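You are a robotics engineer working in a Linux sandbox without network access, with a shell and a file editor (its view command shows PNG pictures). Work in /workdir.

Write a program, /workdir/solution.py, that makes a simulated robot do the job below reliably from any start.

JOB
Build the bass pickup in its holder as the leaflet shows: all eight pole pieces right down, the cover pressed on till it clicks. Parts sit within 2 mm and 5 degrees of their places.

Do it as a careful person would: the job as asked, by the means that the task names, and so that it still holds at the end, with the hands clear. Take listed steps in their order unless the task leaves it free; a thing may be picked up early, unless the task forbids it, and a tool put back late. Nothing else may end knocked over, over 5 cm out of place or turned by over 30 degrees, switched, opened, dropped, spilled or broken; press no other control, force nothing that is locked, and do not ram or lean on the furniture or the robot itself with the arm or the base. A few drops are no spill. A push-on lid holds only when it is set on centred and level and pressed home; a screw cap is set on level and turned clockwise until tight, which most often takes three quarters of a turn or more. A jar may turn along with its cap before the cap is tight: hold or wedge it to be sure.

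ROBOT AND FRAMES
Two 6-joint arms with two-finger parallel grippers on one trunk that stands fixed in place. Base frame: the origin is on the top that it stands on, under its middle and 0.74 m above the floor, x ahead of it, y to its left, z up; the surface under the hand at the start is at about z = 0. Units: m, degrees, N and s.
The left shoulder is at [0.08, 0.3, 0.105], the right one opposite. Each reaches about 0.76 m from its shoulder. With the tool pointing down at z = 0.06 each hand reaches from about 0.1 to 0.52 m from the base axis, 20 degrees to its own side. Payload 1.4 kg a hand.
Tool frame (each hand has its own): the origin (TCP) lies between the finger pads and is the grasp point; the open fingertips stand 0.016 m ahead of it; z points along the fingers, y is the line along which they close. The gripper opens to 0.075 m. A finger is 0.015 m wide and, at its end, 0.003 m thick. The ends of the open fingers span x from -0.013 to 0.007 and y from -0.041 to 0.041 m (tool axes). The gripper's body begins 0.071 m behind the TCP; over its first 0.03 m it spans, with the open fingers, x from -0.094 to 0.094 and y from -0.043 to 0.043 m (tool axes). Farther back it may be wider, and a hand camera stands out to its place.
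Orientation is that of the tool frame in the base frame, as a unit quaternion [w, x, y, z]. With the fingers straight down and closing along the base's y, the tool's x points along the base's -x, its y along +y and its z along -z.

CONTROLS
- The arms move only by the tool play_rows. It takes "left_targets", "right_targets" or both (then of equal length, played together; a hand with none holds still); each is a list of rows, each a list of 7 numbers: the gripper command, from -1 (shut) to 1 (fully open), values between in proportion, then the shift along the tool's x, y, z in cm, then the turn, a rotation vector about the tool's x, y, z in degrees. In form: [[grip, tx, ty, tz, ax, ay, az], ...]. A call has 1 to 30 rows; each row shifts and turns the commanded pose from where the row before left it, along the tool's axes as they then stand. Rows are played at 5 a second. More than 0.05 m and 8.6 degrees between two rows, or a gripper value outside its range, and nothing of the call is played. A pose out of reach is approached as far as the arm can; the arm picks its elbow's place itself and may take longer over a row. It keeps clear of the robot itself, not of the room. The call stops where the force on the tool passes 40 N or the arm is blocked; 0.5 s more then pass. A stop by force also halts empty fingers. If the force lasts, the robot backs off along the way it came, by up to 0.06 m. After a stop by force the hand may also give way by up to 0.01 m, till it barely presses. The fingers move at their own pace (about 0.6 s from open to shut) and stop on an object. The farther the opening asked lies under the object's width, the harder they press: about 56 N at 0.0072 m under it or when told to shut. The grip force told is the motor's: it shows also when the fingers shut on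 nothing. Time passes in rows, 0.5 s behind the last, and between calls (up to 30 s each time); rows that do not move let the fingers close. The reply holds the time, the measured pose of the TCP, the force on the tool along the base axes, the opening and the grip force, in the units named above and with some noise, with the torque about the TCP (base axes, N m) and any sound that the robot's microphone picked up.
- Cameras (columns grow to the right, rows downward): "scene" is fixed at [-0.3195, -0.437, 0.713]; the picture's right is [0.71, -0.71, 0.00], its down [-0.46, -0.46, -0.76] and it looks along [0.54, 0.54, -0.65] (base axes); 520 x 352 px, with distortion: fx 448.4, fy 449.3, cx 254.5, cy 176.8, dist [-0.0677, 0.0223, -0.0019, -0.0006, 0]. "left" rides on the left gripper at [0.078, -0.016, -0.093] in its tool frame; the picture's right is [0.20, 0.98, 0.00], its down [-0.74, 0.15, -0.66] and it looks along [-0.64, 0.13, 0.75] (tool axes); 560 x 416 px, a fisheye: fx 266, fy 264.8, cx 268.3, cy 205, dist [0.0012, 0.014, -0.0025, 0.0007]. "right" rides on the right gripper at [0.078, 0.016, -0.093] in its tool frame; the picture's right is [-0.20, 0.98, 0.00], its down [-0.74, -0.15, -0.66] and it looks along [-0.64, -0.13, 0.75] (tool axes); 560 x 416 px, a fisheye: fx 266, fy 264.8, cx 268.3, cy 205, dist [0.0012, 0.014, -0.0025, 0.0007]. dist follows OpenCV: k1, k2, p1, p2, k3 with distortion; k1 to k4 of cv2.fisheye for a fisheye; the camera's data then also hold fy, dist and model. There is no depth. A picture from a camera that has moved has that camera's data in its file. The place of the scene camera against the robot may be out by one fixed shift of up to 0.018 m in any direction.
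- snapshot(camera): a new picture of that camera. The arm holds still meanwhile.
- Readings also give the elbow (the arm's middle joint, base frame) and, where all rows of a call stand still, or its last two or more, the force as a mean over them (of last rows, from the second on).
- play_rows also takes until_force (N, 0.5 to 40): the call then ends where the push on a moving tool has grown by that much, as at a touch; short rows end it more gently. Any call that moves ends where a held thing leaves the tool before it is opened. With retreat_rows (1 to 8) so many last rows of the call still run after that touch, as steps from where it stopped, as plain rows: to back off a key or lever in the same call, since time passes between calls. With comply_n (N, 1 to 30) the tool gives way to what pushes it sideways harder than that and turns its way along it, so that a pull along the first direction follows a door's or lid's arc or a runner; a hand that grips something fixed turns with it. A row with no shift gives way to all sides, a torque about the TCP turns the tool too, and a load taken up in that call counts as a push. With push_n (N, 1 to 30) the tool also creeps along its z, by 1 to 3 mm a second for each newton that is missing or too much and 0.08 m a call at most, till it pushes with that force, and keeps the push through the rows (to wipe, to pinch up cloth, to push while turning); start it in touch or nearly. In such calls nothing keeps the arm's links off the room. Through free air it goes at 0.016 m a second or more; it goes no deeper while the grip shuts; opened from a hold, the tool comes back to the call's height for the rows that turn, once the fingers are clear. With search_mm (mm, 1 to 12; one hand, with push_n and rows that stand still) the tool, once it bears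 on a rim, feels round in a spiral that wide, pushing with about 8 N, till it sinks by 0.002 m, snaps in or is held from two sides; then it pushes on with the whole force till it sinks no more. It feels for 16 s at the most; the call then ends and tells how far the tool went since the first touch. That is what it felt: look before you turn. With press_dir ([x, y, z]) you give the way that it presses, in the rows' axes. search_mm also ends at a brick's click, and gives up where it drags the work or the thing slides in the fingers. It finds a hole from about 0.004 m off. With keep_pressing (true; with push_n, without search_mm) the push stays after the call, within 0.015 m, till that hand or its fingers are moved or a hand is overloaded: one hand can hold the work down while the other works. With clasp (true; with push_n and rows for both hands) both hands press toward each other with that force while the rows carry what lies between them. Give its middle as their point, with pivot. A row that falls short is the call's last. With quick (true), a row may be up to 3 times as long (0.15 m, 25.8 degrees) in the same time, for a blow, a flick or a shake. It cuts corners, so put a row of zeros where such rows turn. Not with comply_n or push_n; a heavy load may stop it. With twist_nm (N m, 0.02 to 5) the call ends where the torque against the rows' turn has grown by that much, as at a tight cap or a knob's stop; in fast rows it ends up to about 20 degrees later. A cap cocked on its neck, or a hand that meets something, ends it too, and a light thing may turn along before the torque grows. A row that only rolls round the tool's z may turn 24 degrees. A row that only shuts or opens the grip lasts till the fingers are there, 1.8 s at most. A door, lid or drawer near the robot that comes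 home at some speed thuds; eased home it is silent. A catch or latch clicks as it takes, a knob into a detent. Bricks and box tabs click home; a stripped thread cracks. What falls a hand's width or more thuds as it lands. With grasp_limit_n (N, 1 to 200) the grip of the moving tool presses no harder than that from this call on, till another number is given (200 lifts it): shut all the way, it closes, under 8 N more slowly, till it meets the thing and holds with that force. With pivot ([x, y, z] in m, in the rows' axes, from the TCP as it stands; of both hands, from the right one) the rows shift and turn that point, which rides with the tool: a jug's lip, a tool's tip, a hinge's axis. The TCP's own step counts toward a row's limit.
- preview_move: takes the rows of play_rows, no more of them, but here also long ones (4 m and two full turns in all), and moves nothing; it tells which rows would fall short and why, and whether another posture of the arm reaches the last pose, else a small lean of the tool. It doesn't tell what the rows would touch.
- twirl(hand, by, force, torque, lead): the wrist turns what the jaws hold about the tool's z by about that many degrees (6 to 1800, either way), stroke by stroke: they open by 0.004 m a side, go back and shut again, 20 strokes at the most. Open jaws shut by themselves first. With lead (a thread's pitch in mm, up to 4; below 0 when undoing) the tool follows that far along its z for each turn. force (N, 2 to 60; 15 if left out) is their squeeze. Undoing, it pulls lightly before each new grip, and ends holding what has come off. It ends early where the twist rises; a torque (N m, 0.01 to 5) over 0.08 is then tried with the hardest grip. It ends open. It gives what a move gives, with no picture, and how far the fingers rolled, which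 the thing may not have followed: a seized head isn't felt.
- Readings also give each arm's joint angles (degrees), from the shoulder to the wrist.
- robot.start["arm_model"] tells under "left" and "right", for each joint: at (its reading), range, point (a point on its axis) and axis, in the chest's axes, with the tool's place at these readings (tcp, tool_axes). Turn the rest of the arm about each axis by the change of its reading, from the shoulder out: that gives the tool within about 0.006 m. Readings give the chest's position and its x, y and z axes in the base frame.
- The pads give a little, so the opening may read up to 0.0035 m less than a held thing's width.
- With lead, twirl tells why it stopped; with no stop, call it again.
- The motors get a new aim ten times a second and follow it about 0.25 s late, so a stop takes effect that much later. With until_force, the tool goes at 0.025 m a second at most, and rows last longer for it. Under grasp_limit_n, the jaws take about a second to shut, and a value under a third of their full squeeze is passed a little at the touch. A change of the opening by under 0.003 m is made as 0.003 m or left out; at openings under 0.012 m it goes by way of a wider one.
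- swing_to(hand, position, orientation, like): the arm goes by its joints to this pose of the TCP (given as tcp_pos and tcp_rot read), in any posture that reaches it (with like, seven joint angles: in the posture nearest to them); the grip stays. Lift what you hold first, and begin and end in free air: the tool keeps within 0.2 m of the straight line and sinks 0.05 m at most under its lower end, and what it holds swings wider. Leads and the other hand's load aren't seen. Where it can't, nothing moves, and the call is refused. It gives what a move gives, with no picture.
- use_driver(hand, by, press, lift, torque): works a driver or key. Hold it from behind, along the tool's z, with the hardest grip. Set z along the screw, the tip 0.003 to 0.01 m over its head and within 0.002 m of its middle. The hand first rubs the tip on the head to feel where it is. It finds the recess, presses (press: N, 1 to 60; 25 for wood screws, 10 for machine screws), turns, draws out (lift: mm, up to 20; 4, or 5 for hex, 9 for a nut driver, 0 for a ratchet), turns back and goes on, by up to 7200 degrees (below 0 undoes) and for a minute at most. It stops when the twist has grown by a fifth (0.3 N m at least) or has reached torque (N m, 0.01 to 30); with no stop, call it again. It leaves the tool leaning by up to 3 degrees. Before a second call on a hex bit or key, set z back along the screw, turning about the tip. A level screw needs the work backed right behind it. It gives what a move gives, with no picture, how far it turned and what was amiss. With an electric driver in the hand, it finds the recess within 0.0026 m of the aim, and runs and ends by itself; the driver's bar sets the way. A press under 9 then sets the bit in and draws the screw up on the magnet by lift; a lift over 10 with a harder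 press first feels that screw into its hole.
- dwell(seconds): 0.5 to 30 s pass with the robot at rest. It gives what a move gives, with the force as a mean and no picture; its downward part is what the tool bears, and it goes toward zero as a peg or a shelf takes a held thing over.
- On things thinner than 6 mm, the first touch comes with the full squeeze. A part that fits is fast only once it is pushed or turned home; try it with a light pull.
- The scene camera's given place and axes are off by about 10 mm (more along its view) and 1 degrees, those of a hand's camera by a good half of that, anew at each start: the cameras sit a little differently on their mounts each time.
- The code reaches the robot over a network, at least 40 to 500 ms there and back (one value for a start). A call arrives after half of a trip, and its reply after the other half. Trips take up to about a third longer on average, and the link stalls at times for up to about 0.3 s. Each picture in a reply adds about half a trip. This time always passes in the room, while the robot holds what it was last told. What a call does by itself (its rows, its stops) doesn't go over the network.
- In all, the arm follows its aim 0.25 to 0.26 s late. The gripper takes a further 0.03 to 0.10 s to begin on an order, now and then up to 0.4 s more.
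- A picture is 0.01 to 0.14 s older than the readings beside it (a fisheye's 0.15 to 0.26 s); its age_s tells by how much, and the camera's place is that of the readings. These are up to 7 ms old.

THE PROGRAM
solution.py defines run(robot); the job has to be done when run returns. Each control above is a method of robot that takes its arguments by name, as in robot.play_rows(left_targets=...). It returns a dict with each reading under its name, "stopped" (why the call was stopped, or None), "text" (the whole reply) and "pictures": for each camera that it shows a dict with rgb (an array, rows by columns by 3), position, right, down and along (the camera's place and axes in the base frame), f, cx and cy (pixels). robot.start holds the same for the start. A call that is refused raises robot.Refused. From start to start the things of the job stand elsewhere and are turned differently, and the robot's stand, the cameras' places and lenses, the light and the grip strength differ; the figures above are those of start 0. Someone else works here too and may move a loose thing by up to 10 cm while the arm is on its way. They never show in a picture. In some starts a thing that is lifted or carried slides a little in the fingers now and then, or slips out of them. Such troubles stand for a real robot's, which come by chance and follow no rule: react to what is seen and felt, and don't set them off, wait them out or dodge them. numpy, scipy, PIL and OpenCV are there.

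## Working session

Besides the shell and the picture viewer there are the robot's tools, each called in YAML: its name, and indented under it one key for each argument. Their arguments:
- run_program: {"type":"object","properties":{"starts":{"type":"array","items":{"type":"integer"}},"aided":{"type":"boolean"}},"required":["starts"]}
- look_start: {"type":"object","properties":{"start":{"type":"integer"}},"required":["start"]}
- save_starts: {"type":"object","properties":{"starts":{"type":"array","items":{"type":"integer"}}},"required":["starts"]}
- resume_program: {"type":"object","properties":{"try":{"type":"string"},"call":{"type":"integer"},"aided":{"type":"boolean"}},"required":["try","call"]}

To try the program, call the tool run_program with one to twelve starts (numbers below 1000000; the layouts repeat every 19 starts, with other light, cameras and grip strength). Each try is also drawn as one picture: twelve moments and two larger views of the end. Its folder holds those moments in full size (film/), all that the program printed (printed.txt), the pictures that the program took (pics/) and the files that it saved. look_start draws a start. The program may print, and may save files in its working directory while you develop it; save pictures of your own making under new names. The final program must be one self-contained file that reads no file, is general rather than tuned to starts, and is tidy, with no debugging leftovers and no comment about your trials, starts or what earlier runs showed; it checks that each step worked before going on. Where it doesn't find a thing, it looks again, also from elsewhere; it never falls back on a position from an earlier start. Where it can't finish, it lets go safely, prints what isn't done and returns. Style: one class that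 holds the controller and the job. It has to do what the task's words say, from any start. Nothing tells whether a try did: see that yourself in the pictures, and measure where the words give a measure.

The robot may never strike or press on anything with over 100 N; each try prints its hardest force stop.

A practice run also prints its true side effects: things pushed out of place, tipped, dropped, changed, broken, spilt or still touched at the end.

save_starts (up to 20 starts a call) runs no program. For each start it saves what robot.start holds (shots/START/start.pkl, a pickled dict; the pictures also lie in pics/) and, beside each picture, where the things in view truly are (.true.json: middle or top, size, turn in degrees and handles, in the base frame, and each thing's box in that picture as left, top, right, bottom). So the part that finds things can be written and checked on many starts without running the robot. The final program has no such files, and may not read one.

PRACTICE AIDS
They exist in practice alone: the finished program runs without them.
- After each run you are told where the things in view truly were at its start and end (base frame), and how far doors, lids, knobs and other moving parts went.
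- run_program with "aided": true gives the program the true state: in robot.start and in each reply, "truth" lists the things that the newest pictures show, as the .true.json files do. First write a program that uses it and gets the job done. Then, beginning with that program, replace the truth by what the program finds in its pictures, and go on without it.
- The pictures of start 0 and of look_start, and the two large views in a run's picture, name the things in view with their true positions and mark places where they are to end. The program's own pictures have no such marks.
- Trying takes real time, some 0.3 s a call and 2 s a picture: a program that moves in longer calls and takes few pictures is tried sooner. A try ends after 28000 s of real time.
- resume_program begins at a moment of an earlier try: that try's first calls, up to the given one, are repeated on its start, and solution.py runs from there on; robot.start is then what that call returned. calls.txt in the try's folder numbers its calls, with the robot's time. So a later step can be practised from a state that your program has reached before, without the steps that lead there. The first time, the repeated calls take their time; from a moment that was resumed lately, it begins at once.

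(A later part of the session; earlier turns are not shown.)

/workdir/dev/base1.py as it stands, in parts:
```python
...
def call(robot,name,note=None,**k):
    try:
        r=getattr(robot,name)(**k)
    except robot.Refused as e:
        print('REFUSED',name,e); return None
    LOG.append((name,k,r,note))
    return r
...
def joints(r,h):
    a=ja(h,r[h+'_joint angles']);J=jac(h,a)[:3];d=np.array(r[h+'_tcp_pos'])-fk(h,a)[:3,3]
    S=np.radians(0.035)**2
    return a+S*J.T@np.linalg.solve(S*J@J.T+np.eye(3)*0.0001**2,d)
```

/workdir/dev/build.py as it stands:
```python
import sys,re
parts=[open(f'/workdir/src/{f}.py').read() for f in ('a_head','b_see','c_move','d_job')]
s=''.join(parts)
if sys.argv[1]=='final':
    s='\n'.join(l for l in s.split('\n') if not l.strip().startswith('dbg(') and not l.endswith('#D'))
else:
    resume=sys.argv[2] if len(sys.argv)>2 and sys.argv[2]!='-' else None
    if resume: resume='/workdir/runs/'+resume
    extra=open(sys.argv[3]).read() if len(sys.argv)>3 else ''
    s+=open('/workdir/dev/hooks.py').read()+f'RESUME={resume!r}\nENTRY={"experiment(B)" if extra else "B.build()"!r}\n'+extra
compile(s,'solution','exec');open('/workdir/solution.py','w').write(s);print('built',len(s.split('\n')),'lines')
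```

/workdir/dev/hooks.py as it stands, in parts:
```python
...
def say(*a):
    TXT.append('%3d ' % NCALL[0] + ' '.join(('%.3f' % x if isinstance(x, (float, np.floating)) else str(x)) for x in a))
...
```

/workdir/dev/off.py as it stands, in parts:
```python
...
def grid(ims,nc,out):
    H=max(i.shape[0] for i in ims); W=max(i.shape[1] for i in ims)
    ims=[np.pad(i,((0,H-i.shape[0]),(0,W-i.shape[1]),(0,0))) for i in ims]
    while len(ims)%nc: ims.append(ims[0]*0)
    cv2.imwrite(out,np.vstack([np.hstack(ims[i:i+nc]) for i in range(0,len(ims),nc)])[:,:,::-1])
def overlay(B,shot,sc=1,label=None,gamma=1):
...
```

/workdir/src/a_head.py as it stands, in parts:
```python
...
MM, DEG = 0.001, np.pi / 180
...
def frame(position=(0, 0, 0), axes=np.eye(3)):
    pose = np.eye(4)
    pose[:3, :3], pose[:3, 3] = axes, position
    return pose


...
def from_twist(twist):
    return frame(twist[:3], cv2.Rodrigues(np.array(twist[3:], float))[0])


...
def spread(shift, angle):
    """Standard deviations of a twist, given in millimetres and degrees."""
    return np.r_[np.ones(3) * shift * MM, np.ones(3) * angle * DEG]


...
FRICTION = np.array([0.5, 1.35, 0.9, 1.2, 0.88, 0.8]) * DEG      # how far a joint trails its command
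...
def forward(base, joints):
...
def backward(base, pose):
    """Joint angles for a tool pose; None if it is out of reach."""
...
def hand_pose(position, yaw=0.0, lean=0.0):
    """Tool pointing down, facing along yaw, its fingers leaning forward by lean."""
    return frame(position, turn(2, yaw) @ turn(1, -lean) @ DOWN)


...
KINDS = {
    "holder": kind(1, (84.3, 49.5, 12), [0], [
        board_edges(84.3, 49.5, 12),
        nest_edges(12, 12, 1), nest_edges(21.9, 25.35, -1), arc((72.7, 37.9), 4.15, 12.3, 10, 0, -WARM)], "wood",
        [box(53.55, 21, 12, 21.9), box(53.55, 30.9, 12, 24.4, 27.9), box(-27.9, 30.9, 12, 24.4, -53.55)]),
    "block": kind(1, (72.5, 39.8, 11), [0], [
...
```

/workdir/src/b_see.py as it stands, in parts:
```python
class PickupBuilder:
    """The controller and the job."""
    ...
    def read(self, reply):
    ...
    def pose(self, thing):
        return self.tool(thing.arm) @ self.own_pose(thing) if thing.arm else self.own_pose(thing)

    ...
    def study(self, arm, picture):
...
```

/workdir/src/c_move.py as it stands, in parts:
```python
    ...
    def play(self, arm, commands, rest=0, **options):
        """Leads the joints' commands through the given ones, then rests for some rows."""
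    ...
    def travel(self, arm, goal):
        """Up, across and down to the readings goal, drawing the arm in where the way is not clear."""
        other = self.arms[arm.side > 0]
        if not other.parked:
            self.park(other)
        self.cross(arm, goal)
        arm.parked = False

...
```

```bash
cd /workdir; cat >> dev/off.py <<'E'
def load(run):
    L=pickle.load(open(f'/workdir/runs/{run}/log.pkl','rb'))
    return Record(L=L,call={l[1]:l for l in L if l[0]=='call'},before={l[1]:l[2] for l in L if l[0]=='before'},after={l[1]:l[2] for l in L if l[0]=='state'})
def revive(blob):
    B=PickupBuilder.__new__(PickupBuilder);B.__dict__.update(pickle.loads(blob))
    for t in B.things: t.kind=KINDS[t.name]
    return B
def redo(R,n):
    B=revive(R.before[n]);_,_,_,k,r=R.call[n];arm=B.arms[k['camera']=='right']
    return B,B.study(arm,r['pictures'][arm.name])
def zoom(im,sc,box): return im[int(box[1]*sc):int(box[3]*sc),int(box[0]*sc):int(box[2]*sc)]
E
cat > dev/show.py <<'E'
# show.py run calls [scale] [box] [raw]
exec(open('/workdir/dev/off.py').read())
R=load(sys.argv[1]);ns=[int(a) for a in sys.argv[2].split(',')];sc=float(sys.argv[3]) if len(sys.argv)>3 else 1
box=[int(a) for a in sys.argv[4].split(',')] if len(sys.argv)>4 and sys.argv[4]!='-' else (0,0,560,416);ims=[]
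for n in ns:
    B,s=redo(R,n)
    if 'raw' in sys.argv: B.things=[]
    im=zoom(overlay(B,s,sc,gamma=0.8),sc,box).copy();cv2.putText(im,str(n),(5,18),0,0.6,(255,255,0),2);ims.append(im)
grid(ims,max(1,min(len(ims),1700//ims[0].shape[1])),'/workdir/tmp/a.png');print('ok')
E
python3 dev/show.py 011_start1 33,37,56,79,87,92 2.2 150,140,400,380
cat > tmp/h3.py <<'E'
exec(open('/workdir/dev/off.py').read())
R=load(sys.argv[1])
for n in R.after:
    B=revive(R.after[n]);tr=R.call[n][4].get('truth') or []
    for t in B.things:
        if t.arm:
            P=B.pose(t);c=[u for u in tr if t.name[:4] in u['name'] and 'rest' not in u['name'] and 'block' not in u['name']];c=min(c,key=lambda u:np.linalg.norm(u['centre'][:2]-P[:2,3])) if c else None
            print(n,t.name,P[:3,3]*1000,'tilt',P[:2,2]/DEG,c and (c['centre'],c['foot_top_z'],c['tilt']))
E
python3 tmp/h3.py 011_start1
```

```text
ok
28 plate [309.14  75.11  42.5 ] tilt [ 0.6  -0.28] ([0.31, 0.075, 0.047], [0.042, 0.053], 0)
33 plate [311.74  74.39  29.56] tilt [-0.55  0.47] ([0.312, 0.074, 0.034], [0.029, 0.04], 1)
35 plate [310.84  75.47  23.31] tilt [-0.12 -0.74] ([0.312, 0.075, 0.028], [0.022, 0.034], 1)
37 plate [311.04  75.47  22.25] tilt [-0.21 -0.52] ([0.312, 0.075, 0.027], [0.022, 0.032], 0)
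51 coil [298.73  75.87  52.42] tilt [0.52 0.05] ([0.3, 0.076, 0.06], [0.053, 0.067], 0)
56 coil [298.    76.62  32.2 ] tilt [-0.11  0.73] ([0.299, 0.076, 0.039], [0.031, 0.047], 1)
63 coil [298.55  75.96  25.64] tilt [0.18 0.3 ] ([0.299, 0.076, 0.033], [0.025, 0.04], 0)
65 coil [298.57  75.92  24.85] tilt [0.13 0.28] ([0.299, 0.076, 0.032], [0.025, 0.039], 0)
79 coil [321.88  77.81  48.13] tilt [ 0.66 -0.86] ([0.323, 0.077, 0.055], [0.048, 0.063], 1)
87 coil [324.55  71.94  38.08] tilt [-1.05  2.04] ([0.325, 0.072, 0.045], [0.036, 0.054], 2)
92 coil [322.43  76.18  32.83] tilt [-0.22  0.46] ([0.323, 0.076, 0.039], [0.032, 0.047], 1)
95 coil [322.42  75.97  33.79] tilt [-0.36  0.58] ([0.323, 0.075, 0.04], [0.032, 0.048], 1)
103 coil [321.9   77.9   32.84] tilt [-0.4   0.19] ([0.323, 0.077, 0.039], [0.032, 0.047], 1)
107 coil [322.81  76.07  33.13] tilt [-0.63  0.63] ([0.323, 0.076, 0.04], [0.032, 0.048], 1)
115 coil [323.71  75.26  32.91] tilt [-0.96  0.86] ([0.324, 0.075, 0.039], [0.031, 0.047], 1)
123 coil [321.84  76.34  33.16] tilt [-0.65  0.78] ([0.322, 0.076, 0.04], [0.032, 0.048], 1)
131 coil [321.16  75.81  33.16] tilt [-0.52  0.92] ([0.322, 0.075, 0.04], [0.032, 0.048], 1)
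```

View /workdir/tmp/a.png

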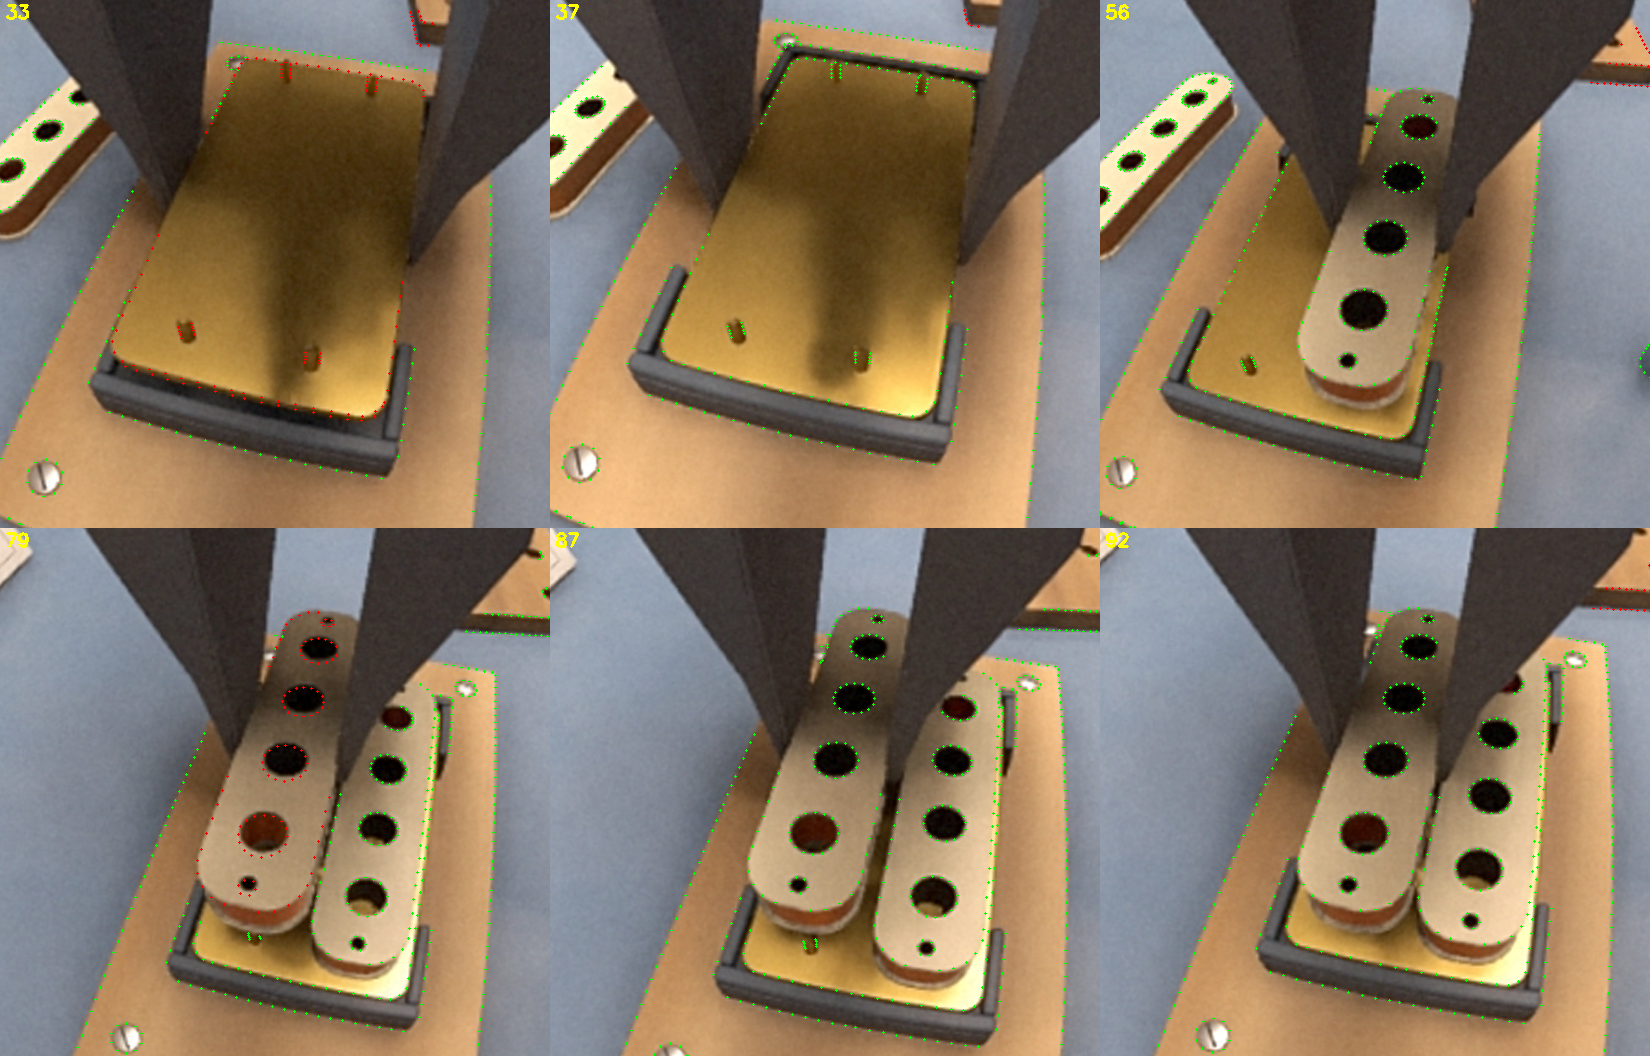

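```bash
cd /workdir; cat > dev/land.py <<'E'
exec(open('/workdir/dev/off.py').read())
R=load(sys.argv[1]);lo,hi=int(sys.argv[2]),int(sys.argv[3])
B=revive(R.before[min(R.before)]);n0=min(R.before)
for n in sorted(R.call):
    if n<n0: continue
    _,_,name,k,r=R.call[n]
    if name=='snapshot': continue
    if name=='swing_to':
        arm=B.arms[k['hand']=='right'];w,x,y,z=k['orientation'];arm.command=backward(arm.base,frame(k['position'],Rotation.from_quat([x,y,z,w]).as_matrix()));B.read(r);continue
    if name!='play_rows': continue
    arm=B.arms['right_targets' in k];T=forward(arm.base,arm.command);cs=[arm.command];q0=arm.joints.copy()
    for row in k[arm.name+'_targets']: T=T@from_twist(np.array(row[1:])*spread(10,1));cs.append(backward(arm.base,T))
    arm.command=cs[-1];B.read(r);d=np.diff(cs,axis=0);d=d[abs(d).max(1)>1e-5]
    if lo<=n<=hi and len(d): print(n,'rows',len(d),'moved',((arm.joints-q0)/DEG).round(1),'last',(d[-1]/DEG).round(1),'c-q',(arm.command-arm.joints)/DEG)
E
python3 dev/land.py 011_start1 20 82
```

```text
22 rows 4 moved [ -0.1  -3.8   8.5 -10.6   0.3  -0.3] last [-0.  -1.1  2.9 -3.7  0.   0. ] c-q [-0.21 -0.83  1.13 -1.86  0.63 -0.76]
23 rows 2 moved [-0.  -0.3  0.1 -0.6  0.1 -0.1] last [ 0.   0.   0.  -1.1 -0.   0. ] c-q [-0.31 -0.62  0.58 -1.3   0.55 -0.45]
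24 rows 5 moved [-0.1  6.4  0.  -0.  -0.  -0.1] last [ 0.   1.6  0.   0.   0.  -0. ] c-q [-0.23  0.81  0.58 -0.89  0.64 -0.46]
26 rows 3 moved [-0.1 -7.   0.  -0.1  0.   0. ] last [ 0.  -3.1  0.  -0.  -0.  -0. ] c-q [-0.1  -0.56  0.44 -0.56  0.42 -0.39]
27 rows 16 moved [ -1.2  45.6 -45.2   6.1   0.8  13.4] last [ 0.   0.6  3.1 -3.7  0.   0. ] c-q [-0.3   0.44  0.82 -1.23  0.97  0.64]
29 rows 3 moved [ 0.4 -0.1  2.9 -4.  -0.  -0.6] last [ 0.1 -0.2  1.5 -2.1  0.  -0.2] c-q [ 0.49 -1.6   1.15 -1.52  1.   -0.77]
30 rows 3 moved [-0.   0.   0.1 -0.1  0.2 -0. ] last [ 0.   0.   0.  -1.3  1.2  0. ] c-q [ 0.36 -0.98  0.56 -1.36  1.08 -0.55]
31 rows 3 moved [-0.  -0.   0.  -0.3  0.1  0. ] last [ 0.   0.   0.  -1.3  1.2  0. ] c-q [ 0.36 -0.94  0.63 -1.2   1.11 -0.56]
32 rows 3 moved [ 0.  -0.   0.1 -0.  -0.   0.5] last [-0.   0.   0.   0.   1.2 -1.1] c-q [ 0.3  -0.91  0.58 -0.85  1.28 -0.96]
34 rows 4 moved [-0.   1.2  0.  -0.1  0.  -0.1] last [ 0.   0.7  0.   0.  -0.  -0. ] c-q [ 0.49  1.72  0.7  -0.73  0.77 -0.6 ]
36 rows 3 moved [-0.   0.   0.3 -0.3 -0.2  0.1] last [-0.   0.6  0.5 -0.4 -0.3  0. ] c-q [ 0.15  2.21  1.56 -1.48 -0.56 -0.13]
38 rows 2 moved [ 0.  -0.1 -0.   0.1 -0.   0. ] last [-0.  -0.9 -0.6  0.6  0.  -0. ] c-q [ 0.13  0.49  0.36 -0.36 -0.47 -0.14]
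40 rows 4 moved [ 0.1 -3.9  0.  -0.1 -0.1  0. ] last [ 0.  -1.3 -0.   0.   0.  -0. ] c-q [ 0.05 -1.39  0.41 -0.51 -0.51 -0.22]
42 rows 23 moved [38.8  2.8 -6.5  6.5  5.  56. ] last [ 0.   0.4  2.3 -2.6  0.  -0. ] c-q [ 0.22  0.49  1.55 -1.98  0.89  0.95]
44 rows 4 moved [ -0.4  -0.    8.2 -10.4  -0.6   0.4] last [-0.1 -0.   2.6 -3.4 -0.1 -0. ] c-q [-0.47  0.44  0.79 -1.42 -0.8   0.49]
45 rows 3 moved [ 0.  -0.   0.2 -0.3 -0.1 -0.5] last [ 0.   0.   0.  -1.3 -0.   1.2] c-q [-0.38  0.95  0.44 -1.36 -0.77  1.12]
46 rows 3 moved [ 0.1  0.   0.2 -0.3 -0.2  0.1] last [ 0.   0.   0.  -1.3 -0.  -0. ] c-q [-0.41  0.9   0.46 -1.37 -0.69  0.65]
47 rows 3 moved [-0.1  1.3  0.1 -0.1 -0.1  0.1] last [-0.   0.9  0.   0.   0.   0. ] c-q [-0.26  1.37  0.56 -0.86 -0.76  0.64]
49 rows 3 moved [ 0.1 -2.6  0.  -0.  -0.   0. ] last [ 0.  -1.4 -0.  -0.  -0.  -0. ] c-q [-0.25 -1.46  0.42 -0.66 -0.59  0.51]
50 rows 21 moved [-39.6  -2.7  -5.9  12.4  -5.  -55.4] last [ 0.   3.   2.4 -5.4  0.   0. ] c-q [-0.54  0.85  0.93 -1.26 -0.55 -0.61]
52 rows 3 moved [-0.1 -0.2  4.4 -5.   0.7  0.7] last [-0.1 -0.2  2.  -2.4  0.3  0.2] c-q [-0.52 -1.66  0.59 -1.2   0.99  0.68]
53 rows 3 moved [-0.   0.   0.2 -0.6 -0.3 -0.3] last [ 0.  -0.   0.  -1.3  1.3  1.2] c-q [-0.35 -0.95  0.43 -1.03  1.03  0.89]
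54 rows 3 moved [-0.   0.1  0.2  0.   0.1  0.5] last [0.  0.  0.  0.  0.  1.2] c-q [-0.33 -1.    0.45 -0.82  0.66  0.76]
55 rows 3 moved [-0.  -0.1  0.2 -0.2 -0.2 -0.7] last [-0.  -0.   0.   0.   1.2  1.1] c-q [-0.35 -0.88  0.47 -0.64  1.03  0.7 ]
57 rows 3 moved [ 0.  -0.   0.  -0.2 -0.1 -0.1] last [ 0.  -0.   0.  -1.2 -0.   1.1] c-q [-0.28 -1.    0.68 -1.26  0.7   1.03]
58 rows 3 moved [-0.  0.  0.  0. -0.  0.] last [ 0.   0.   0.   0.  -0.   1.2] c-q [-0.35 -0.95  0.62 -0.87  0.73  0.99]
59 rows 3 moved [-0.  -0.   0.1 -0.  -0.  -0. ] last [ 0.  -0.   0.   0.  -0.   1.2] c-q [-0.34 -0.93  0.58 -0.83  0.74  1.01]
60 rows 3 moved [ 0.  -0.   0.   0.   0.  -0.1] last [ 0.   0.   0.   0.  -0.   1.2] c-q [-0.35 -0.94  0.62 -0.87  0.73  1.06]
61 rows 3 moved [-0.  -0.   0.  -0.2  0.1  0.5] last [-0.  -0.   0.  -1.3  1.2  1.2] c-q [-0.33 -0.94  0.6  -1.2   1.09  1.03]
62 rows 3 moved [-0.1  1.2  0.1 -0.4  0.1  0.1] last [-0.   0.6  0.  -0.  -0.   0. ] c-q [-0.28  1.03  0.54 -0.4   0.64  0.63]
64 rows 3 moved [ 0.1  0.1  0.1 -0.2 -0.2  0. ] last [ 0.   0.6  0.4 -0.2 -0.3  0. ] c-q [ 0.02  1.95  1.5  -1.11 -0.56 -0.07]
66 rows 2 moved [ 0.  -0.1 -0.   0.1  0.  -0. ] last [ 0.  -0.8 -0.5  0.4  0.1  0. ] c-q [ 0.03  0.36  0.42 -0.34 -0.44 -0.06]
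68 rows 4 moved [ 0.1 -4.  -0.  -0.1 -0.1  0.1] last [ 0.  -1.4 -0.   0.  -0.  -0. ] c-q [-0.12 -1.46  0.44 -0.46 -0.44 -0.03]
70 rows 13 moved [  5.6  24.  -34.8  16.   -0.7 -16.3] last [ 0.  -0.1  2.9 -2.8  0.   0. ] c-q [ 0.5  -0.5   0.37 -1.18 -0.89 -0.85]
72 rows 5 moved [-0.4  0.3  7.8 -9.   0.5  0.7] last [-0.1  0.1  1.9 -2.3  0.1  0.1] c-q [-0.24  1.29  0.95 -1.48  0.72  0.57]
73 rows 3 moved [-0.  -0.   0.1  0.2 -0.  -0.4] last [ 0.   0.   0.  -1.3  0.   1.2] c-q [-0.34  0.95  0.52 -1.71  0.76  0.85]
74 rows 3 moved [ 0.   0.   0.  -0.7  0.   0.1] last [ 0.  -0.   0.  -1.3  0.   0. ] c-q [-0.36  0.94  0.62 -1.36  0.75  0.53]
75 rows 4 moved [-0.   1.1  0.3 -0.1 -0.  -0. ] last [ 0.   0.6 -0.   0.  -0.  -0. ] c-q [-0.33  1.59  0.35 -0.84  0.76  0.63]
77 rows 3 moved [ 0.1 -1.2 -0.   0.   0.   0. ] last [ 0.  -1.1  0.   0.   0.   0. ] c-q [-0.27 -2.32  0.39 -0.73  0.51  0.44]
78 rows 12 moved [ -3.  -16.9  16.7   1.5   0.9  13.3] last [ 0.   3.   2.8 -3.1 -0.  -0. ] c-q [-0.46  0.45  0.38 -1.04  0.87  0.76]
80 rows 2 moved [ 0.  -1.2  3.6 -3.3 -0.5 -0.3] last [-0.1 -1.1  3.6 -4.6 -0.4 -0.3] c-q [-0.49 -1.11  0.8  -2.48 -0.82 -0.79]
81 rows 3 moved [-0.  -0.1  0.2 -0.1  0.1 -0. ] last [ 0.   0.  -0.  -1.8 -1.2 -1.2] c-q [-0.35 -0.84  0.45 -2.6  -1.33 -1.04]
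82 rows 3 moved [-0.  -0.   0.1 -0.1  0.3 -0.1] last [ 0.   0.  -0.  -1.9 -1.3 -0. ] c-q [-0.3  -0.91  0.52 -2.93 -1.74 -0.61]
```

```bash
cd /workdir; cat > tmp/e1.py <<'E'
def experiment(B):
    arm=B.arms[0];rng=np.random.default_rng(1);out=[]
    HOLD=np.array([0.3,0.2,0.2,0.4,0.4,0.4])*DEG
    arm.grip=-0.5
    B.travel(arm,backward(arm.base,hand_pose((0.31,0.075,0.085),-np.pi/2,5*DEG)));q0=arm.joints.copy()
    flank=np.array([1,1,1,-1,1,1.])
    for sel in ([0,3,4,5],[1,2]):
      m=np.zeros(6,bool);m[sel]=True
      for prof in ([0.9],[0.6],[1.8],[0.6,0.6,0.6],[1.0,0.5,0.2],[0.3,0.3,0.3]):
        errs=[];oth=[]
        for k in range(9):
            target=np.where(m,q0+rng.uniform(-.3,.3,6)*DEG,arm.joints);hold=arm.joints+HOLD*flank;run=sum(prof)*DEG;qa=arm.joints.copy()
            cs=[np.where(m,target-(run+FRICTION)*flank,hold)]*2+[np.where(m,target+(0.5*FRICTION-run)*flank,hold)]
            cs+=[np.where(m,target+(FRICTION-run+s*DEG)*flank,hold) for s in np.cumsum(prof)]
            cs+=[cs[-1]]*2+[np.where(m,target+HOLD*flank,hold)]
            B.play(arm,cs);errs.append(((arm.joints-target)*flank/DEG)[m]);oth.append(((arm.joints-qa)/DEG)[~m])
        say(sel,prof,'mean',np.mean(errs,0),'sd',np.std(errs,0,ddof=1),'others',np.sqrt(np.mean(np.square(oth),0)))
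E
python3 dev/build.py dev 010_start1/cp_19.pkl tmp/e1.py
```

```text
built 1350 lines
```

resume_program:
  try: "010_start1"
  call: 19
  aided: true

```text
start 1: the program ran to its end; ended at 310 s after 109 calls; force stops 0; side effects: none; picture: runs/012_start1/film.png
truly, at the start (base frame, m): pickup baseplate middle [0.191, 0.207, 0.023], turned -102.0 degrees; pickup coil middle [0.397, 0.042, 0.007], turned -100.0 degrees; pickup coil middle [0.392, 0.258, 0.007], turned -175.0 degrees; pole piece middle [0.245, -0.145, 0.015], turned -79.0 degrees; pole piece middle [0.387, -0.259, 0.011], turned 53.0 degrees; pole piece middle [0.274, -0.065, 0.015], turned -79.0 degrees; pole piece middle [0.281, -0.101, 0.015], turned -79.0 degrees; pole piece middle [0.288, -0.136, 0.015], turned -79.0 degrees; pole piece middle [0.275, -0.252, 0.011], turned -150.0 degrees; pickup cover middle [0.415, -0.157, 0.009], turned -92.0 degrees; leaflet middle [0.605, 0.152, 0.133], turned -92.0 degrees; pole block middle [0.263, -0.123, 0.006], turned -79.0 degrees; plate rest middle [0.191, 0.207, 0.009], turned -102.0 degrees
truly, at the end (base frame, m): pickup baseplate middle [0.191, 0.207, 0.023], turned -102.0 degrees; pickup coil middle [0.397, 0.042, 0.007], turned -100.0 degrees; pickup coil middle [0.392, 0.258, 0.007], turned -175.0 degrees; pole piece middle [0.22, 0.082, 0.011], turned -113.0 degrees; pole piece middle [0.245, -0.145, 0.015], turned -79.0 degrees; pole piece middle [0.387, -0.259, 0.011], turned 53.0 degrees; pole piece middle [0.274, -0.065, 0.015], turned -79.0 degrees; pole piece middle [0.281, -0.101, 0.015], turned -79.0 degrees; pole piece middle [0.288, -0.136, 0.015], turned -79.0 degrees; pole piece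 middle [0.275, -0.252, 0.011], turned -150.0 degrees; pickup cover middle [0.415, -0.157, 0.009], turned -92.0 degrees; plate rest middle [0.191, 0.207, 0.009], turned -102.0 degrees; leaflet middle [0.605, 0.152, 0.133], turned -92.0 degrees; pole block middle [0.263, -0.123, 0.006], turned -79.0 degrees
```

```bash
cd /workdir; cat runs/012_start1/log.txt
```

```text
 29 [0, 3, 4, 5] [0.9] mean [ 0.02 -0.33 -0.07 -0.03] sd [0.1  0.17 0.12 0.06] others [0.03 0.04]
 38 [0, 3, 4, 5] [0.6] mean [-0.04 -0.31 -0.08 -0.01] sd [0.1  0.06 0.13 0.15] others [0.01 0.02]
 47 [0, 3, 4, 5] [1.8] mean [ 0.15 -0.63 -0.06 -0.08] sd [0.09 0.22 0.07 0.1 ] others [0.03 0.03]
 56 [0, 3, 4, 5] [0.6, 0.6, 0.6] mean [ 0.16 -0.52 -0.14 -0.14] sd [0.07 0.15 0.05 0.11] others [0.04 0.05]
 65 [0, 3, 4, 5] [1.0, 0.5, 0.2] mean [ 0.19 -0.78 -0.07 -0.2 ] sd [0.09 0.22 0.07 0.09] others [0.03 0.05]
 74 [0, 3, 4, 5] [0.3, 0.3, 0.3] mean [ 0.22 -0.88 -0.03 -0.22] sd [0.07 0.2  0.09 0.1 ] others [0.03 0.12]
 83 [1, 2] [0.9] mean [ 0.38 -0.97] sd [0.17 0.27] others [0.11 0.06 0.04 0.03]
 92 [1, 2] [0.6] mean [ 0.39 -1.11] sd [0.15 0.31] others [0.17 0.03 0.04 0.  ]
101 [1, 2] [1.8] mean [ 0.41 -0.63] sd [0.22 0.37] others [0.33 0.03 0.04 0.07]
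110 [1, 2] [0.6, 0.6, 0.6] mean [ 0.28 -0.95] sd [0.12 0.17] others [0.27 0.04 0.06 0.07]
119 [1, 2] [1.0, 0.5, 0.2] mean [ 0.3  -0.93] sd [0.19 0.24] others [0.19 0.05 0.01 0.  ]
128 [1, 2] [0.3, 0.3, 0.3] mean [ 0.21 -0.89] sd [0.21 0.27] others [0.2  0.04 0.04 0.01]
128 real 276.666 cpu 1.449 pics 0
```

```bash
cd /workdir; cat > tmp/e1b.py <<'E'
exec(open('/workdir/dev/off.py').read())
R=load('012_start1');B=revive(open('runs/010_start1/cp_19.pkl','rb').read())
for n in sorted(R.call):
    _,_,name,k,r=R.call[n]
    arm=B.arms[0];T=forward(arm.base,arm.command)
    for row in k[arm.name+'_targets']: T=T@from_twist(np.array(row[1:])*spread(10,1))
    arm.command=backward(arm.base,T);B.read(r)
    if n<24 or n%3==0: print(n,len(k['left_targets']),(arm.command-arm.joints)/DEG,r['left_contact_force'],r['left_moment'])
    if n==22: print(np.array(k['left_targets']))
E
python3 tmp/e1b.py
```

```text
20 16 [-0.37  0.93  0.87 -1.06 -0.97 -0.9 ] [1.1, 0.1, 4.1] [0.19, 0.02, 0.07]
21 7 [ 0.14  0.2   0.15 -0.7   0.66  0.46] [0.5, -1.0, 0.9] [-0.01, 0.07, -0.02]
22 7 [ 0.38  0.2   0.18 -0.76  0.44  0.43] [0.4, -1.3, 1.1] [0.01, 0.07, -0.07]
[[-0.5  -0.41 -1.44  0.05  2.88  0.1   3.39]
 [-0.5   0.    0.    0.    0.    0.    0.  ]
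 [-0.5   0.08  1.01 -0.03 -2.26 -0.34 -1.81]
 [-0.5   0.34  1.07 -0.05 -2.1  -0.14 -2.37]
 [-0.5   0.    0.    0.    0.    0.    0.  ]
 [-0.5   0.    0.    0.    0.    0.    0.  ]
 [-0.5   0.06 -0.38 -0.02  0.92  0.24  0.56]]
23 7 [ 0.24  0.18  0.21 -0.87  0.56  0.34] [-1.7, 0.3, 1.0] [0.01, 0.1, -0.01]
24 7 [ 0.33  0.26  0.13 -0.53  0.3   0.49] [1.4, -1.3, 1.4] [0.0, 0.06, -0.05]
27 7 [ 0.32  0.19  0.2  -0.65  0.38  0.41] [-0.4, -1.2, 1.0] [0.01, 0.1, -0.05]
30 7 [ 0.33  0.19  0.18 -0.61  0.64  0.48] [-1.1, 0.2, 0.5] [0.02, 0.04, -0.04]
33 7 [ 0.19  0.2   0.17 -0.69  0.59  0.55] [-1.8, 0.8, -0.5] [-0.04, 0.08, -0.07]
36 7 [ 0.5   0.2   0.22 -0.79  0.45  0.26] [-1.7, 1.0, -0.2] [-0.03, 0.08, -0.07]
39 7 [ 0.12  0.17  0.21 -1.03  0.57  0.46] [-0.3, -0.2, 0.4] [-0.01, 0.12, -0.07]
42 7 [ 0.28  0.22  0.22 -1.23  0.4   0.44] [-1.3, 0.5, -0.9] [0.04, 0.06, -0.06]
45 7 [ 0.24  0.23  0.22 -0.75  0.43  0.38] [-1.1, 1.6, -0.2] [0.0, 0.07, -0.05]
48 9 [ 0.29  0.16  0.23 -0.83  0.55  0.56] [-3.8, 1.8, -0.4] [-0.01, 0.05, -0.08]
51 9 [ 0.05  0.15  0.23 -0.75  0.61  0.58] [-2.3, 2.6, -0.5] [-0.01, 0.07, -0.05]
54 9 [ 0.17  0.19  0.23 -1.17  0.57  0.56] [-1.6, 0.8, -0.2] [0.02, 0.11, -0.07]
57 9 [ 0.25  0.18  0.22 -0.85  0.41  0.47] [-2.6, 2.3, -1.0] [-0.02, 0.09, -0.02]
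60 9 [ 0.15  0.17  0.25 -1.54  0.45  0.52] [-1.2, 1.1, 0.1] [0.01, 0.17, -0.06]
63 9 [ 0.15  0.19  0.27 -1.17  0.41  0.55] [-2.1, 1.1, -1.6] [0.0, 0.05, -0.05]
66 9 [ 0.07  0.17  0.23 -1.42  0.55  0.46] [-5.2, 4.5, -2.7] [0.02, 0.08, 0.0]
69 9 [ 0.08  0.17  0.28 -1.09  0.33  0.68] [-3.1, 0.5, -1.4] [0.04, 0.07, -0.03]
72 9 [ 0.06  0.17  0.23 -1.27  0.42  0.64] [-1.8, 1.5, -0.5] [-0.01, 0.09, -0.02]
75 7 [ 0.28 -0.19  1.36 -0.52  0.44  0.49] [-3.2, 2.1, -2.4] [-0.14, -0.01, -0.03]
78 7 [ 0.16 -0.2   1.   -0.36  0.43  0.4 ] [1.1, -2.7, 1.0] [-0.01, 0.0, 0.02]
81 7 [ 0.16 -0.31  1.48 -0.48  0.33  0.4 ] [-0.2, -0.3, 0.3] [-0.08, 0.0, 0.0]
84 7 [ 0.2  -0.1   1.16 -0.41  0.4   0.4 ] [0.4, -2.4, 0.8] [0.01, 0.03, 0.02]
87 7 [ 0.23 -0.19  1.54 -0.46  0.42  0.4 ] [-0.9, -0.4, 1.0] [-0.09, -0.05, -0.02]
90 7 [ 0.08 -0.41  1.48 -0.37  0.29  0.41] [-0.4, -1.7, 0.7] [-0.05, 0.02, 0.02]
93 7 [ 0.02 -0.52  1.45 -0.45  0.41  0.39] [-0.6, 0.0, 0.1] [-0.04, -0.01, -0.01]
96 7 [-0.04 -0.08  0.49 -0.37  0.48  0.41] [-3.5, 2.3, -0.7] [-0.03, -0.03, 0.02]
99 7 [-0.3  -0.1   0.88 -0.37  0.4   0.4 ] [-0.9, -0.2, -0.9] [-0.05, -0.02, 0.03]
102 9 [ 0.14  0.14  0.96 -0.37  0.42  0.3 ] [0.0, -1.0, 0.8] [0.01, 0.03, -0.01]
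105 9 [-0.05  0.06  1.05 -0.38  0.42  0.4 ] [0.5, -0.9, 1.0] [-0.01, 0.03, 0.04]
108 9 [-0.09 -0.09  1.24 -0.46  0.51  0.49] [-0.9, 0.4, -0.4] [-0.08, -0.08, 0.02]
111 9 [-0.03  0.1   1.08 -0.42  0.39  0.4 ] [0.6, -2.3, 0.6] [-0.02, 0.02, 0.0]
114 9 [ 0.2  -0.07  0.94 -0.4   0.4   0.4 ] [-1.2, -1.1, -1.2] [-0.04, 0.02, 0.01]
117 9 [ 0.08 -0.12  1.04 -0.32  0.39  0.4 ] [-0.3, -0.6, 0.7] [-0.03, -0.01, 0.0]
120 9 [ 0.04 -0.21  1.61 -0.46  0.42  0.4 ] [0.8, -1.9, 0.4] [-0.03, -0.01, 0.04]
123 9 [ 0.    0.26  0.91 -0.37  0.4   0.39] [0.4, -1.3, -0.4] [-0.02, 0.0, -0.04]
126 9 [ 0.12  0.05  1.11 -0.41  0.41  0.4 ] [1.1, -0.9, 0.8] [-0.02, 0.04, -0.02]
```

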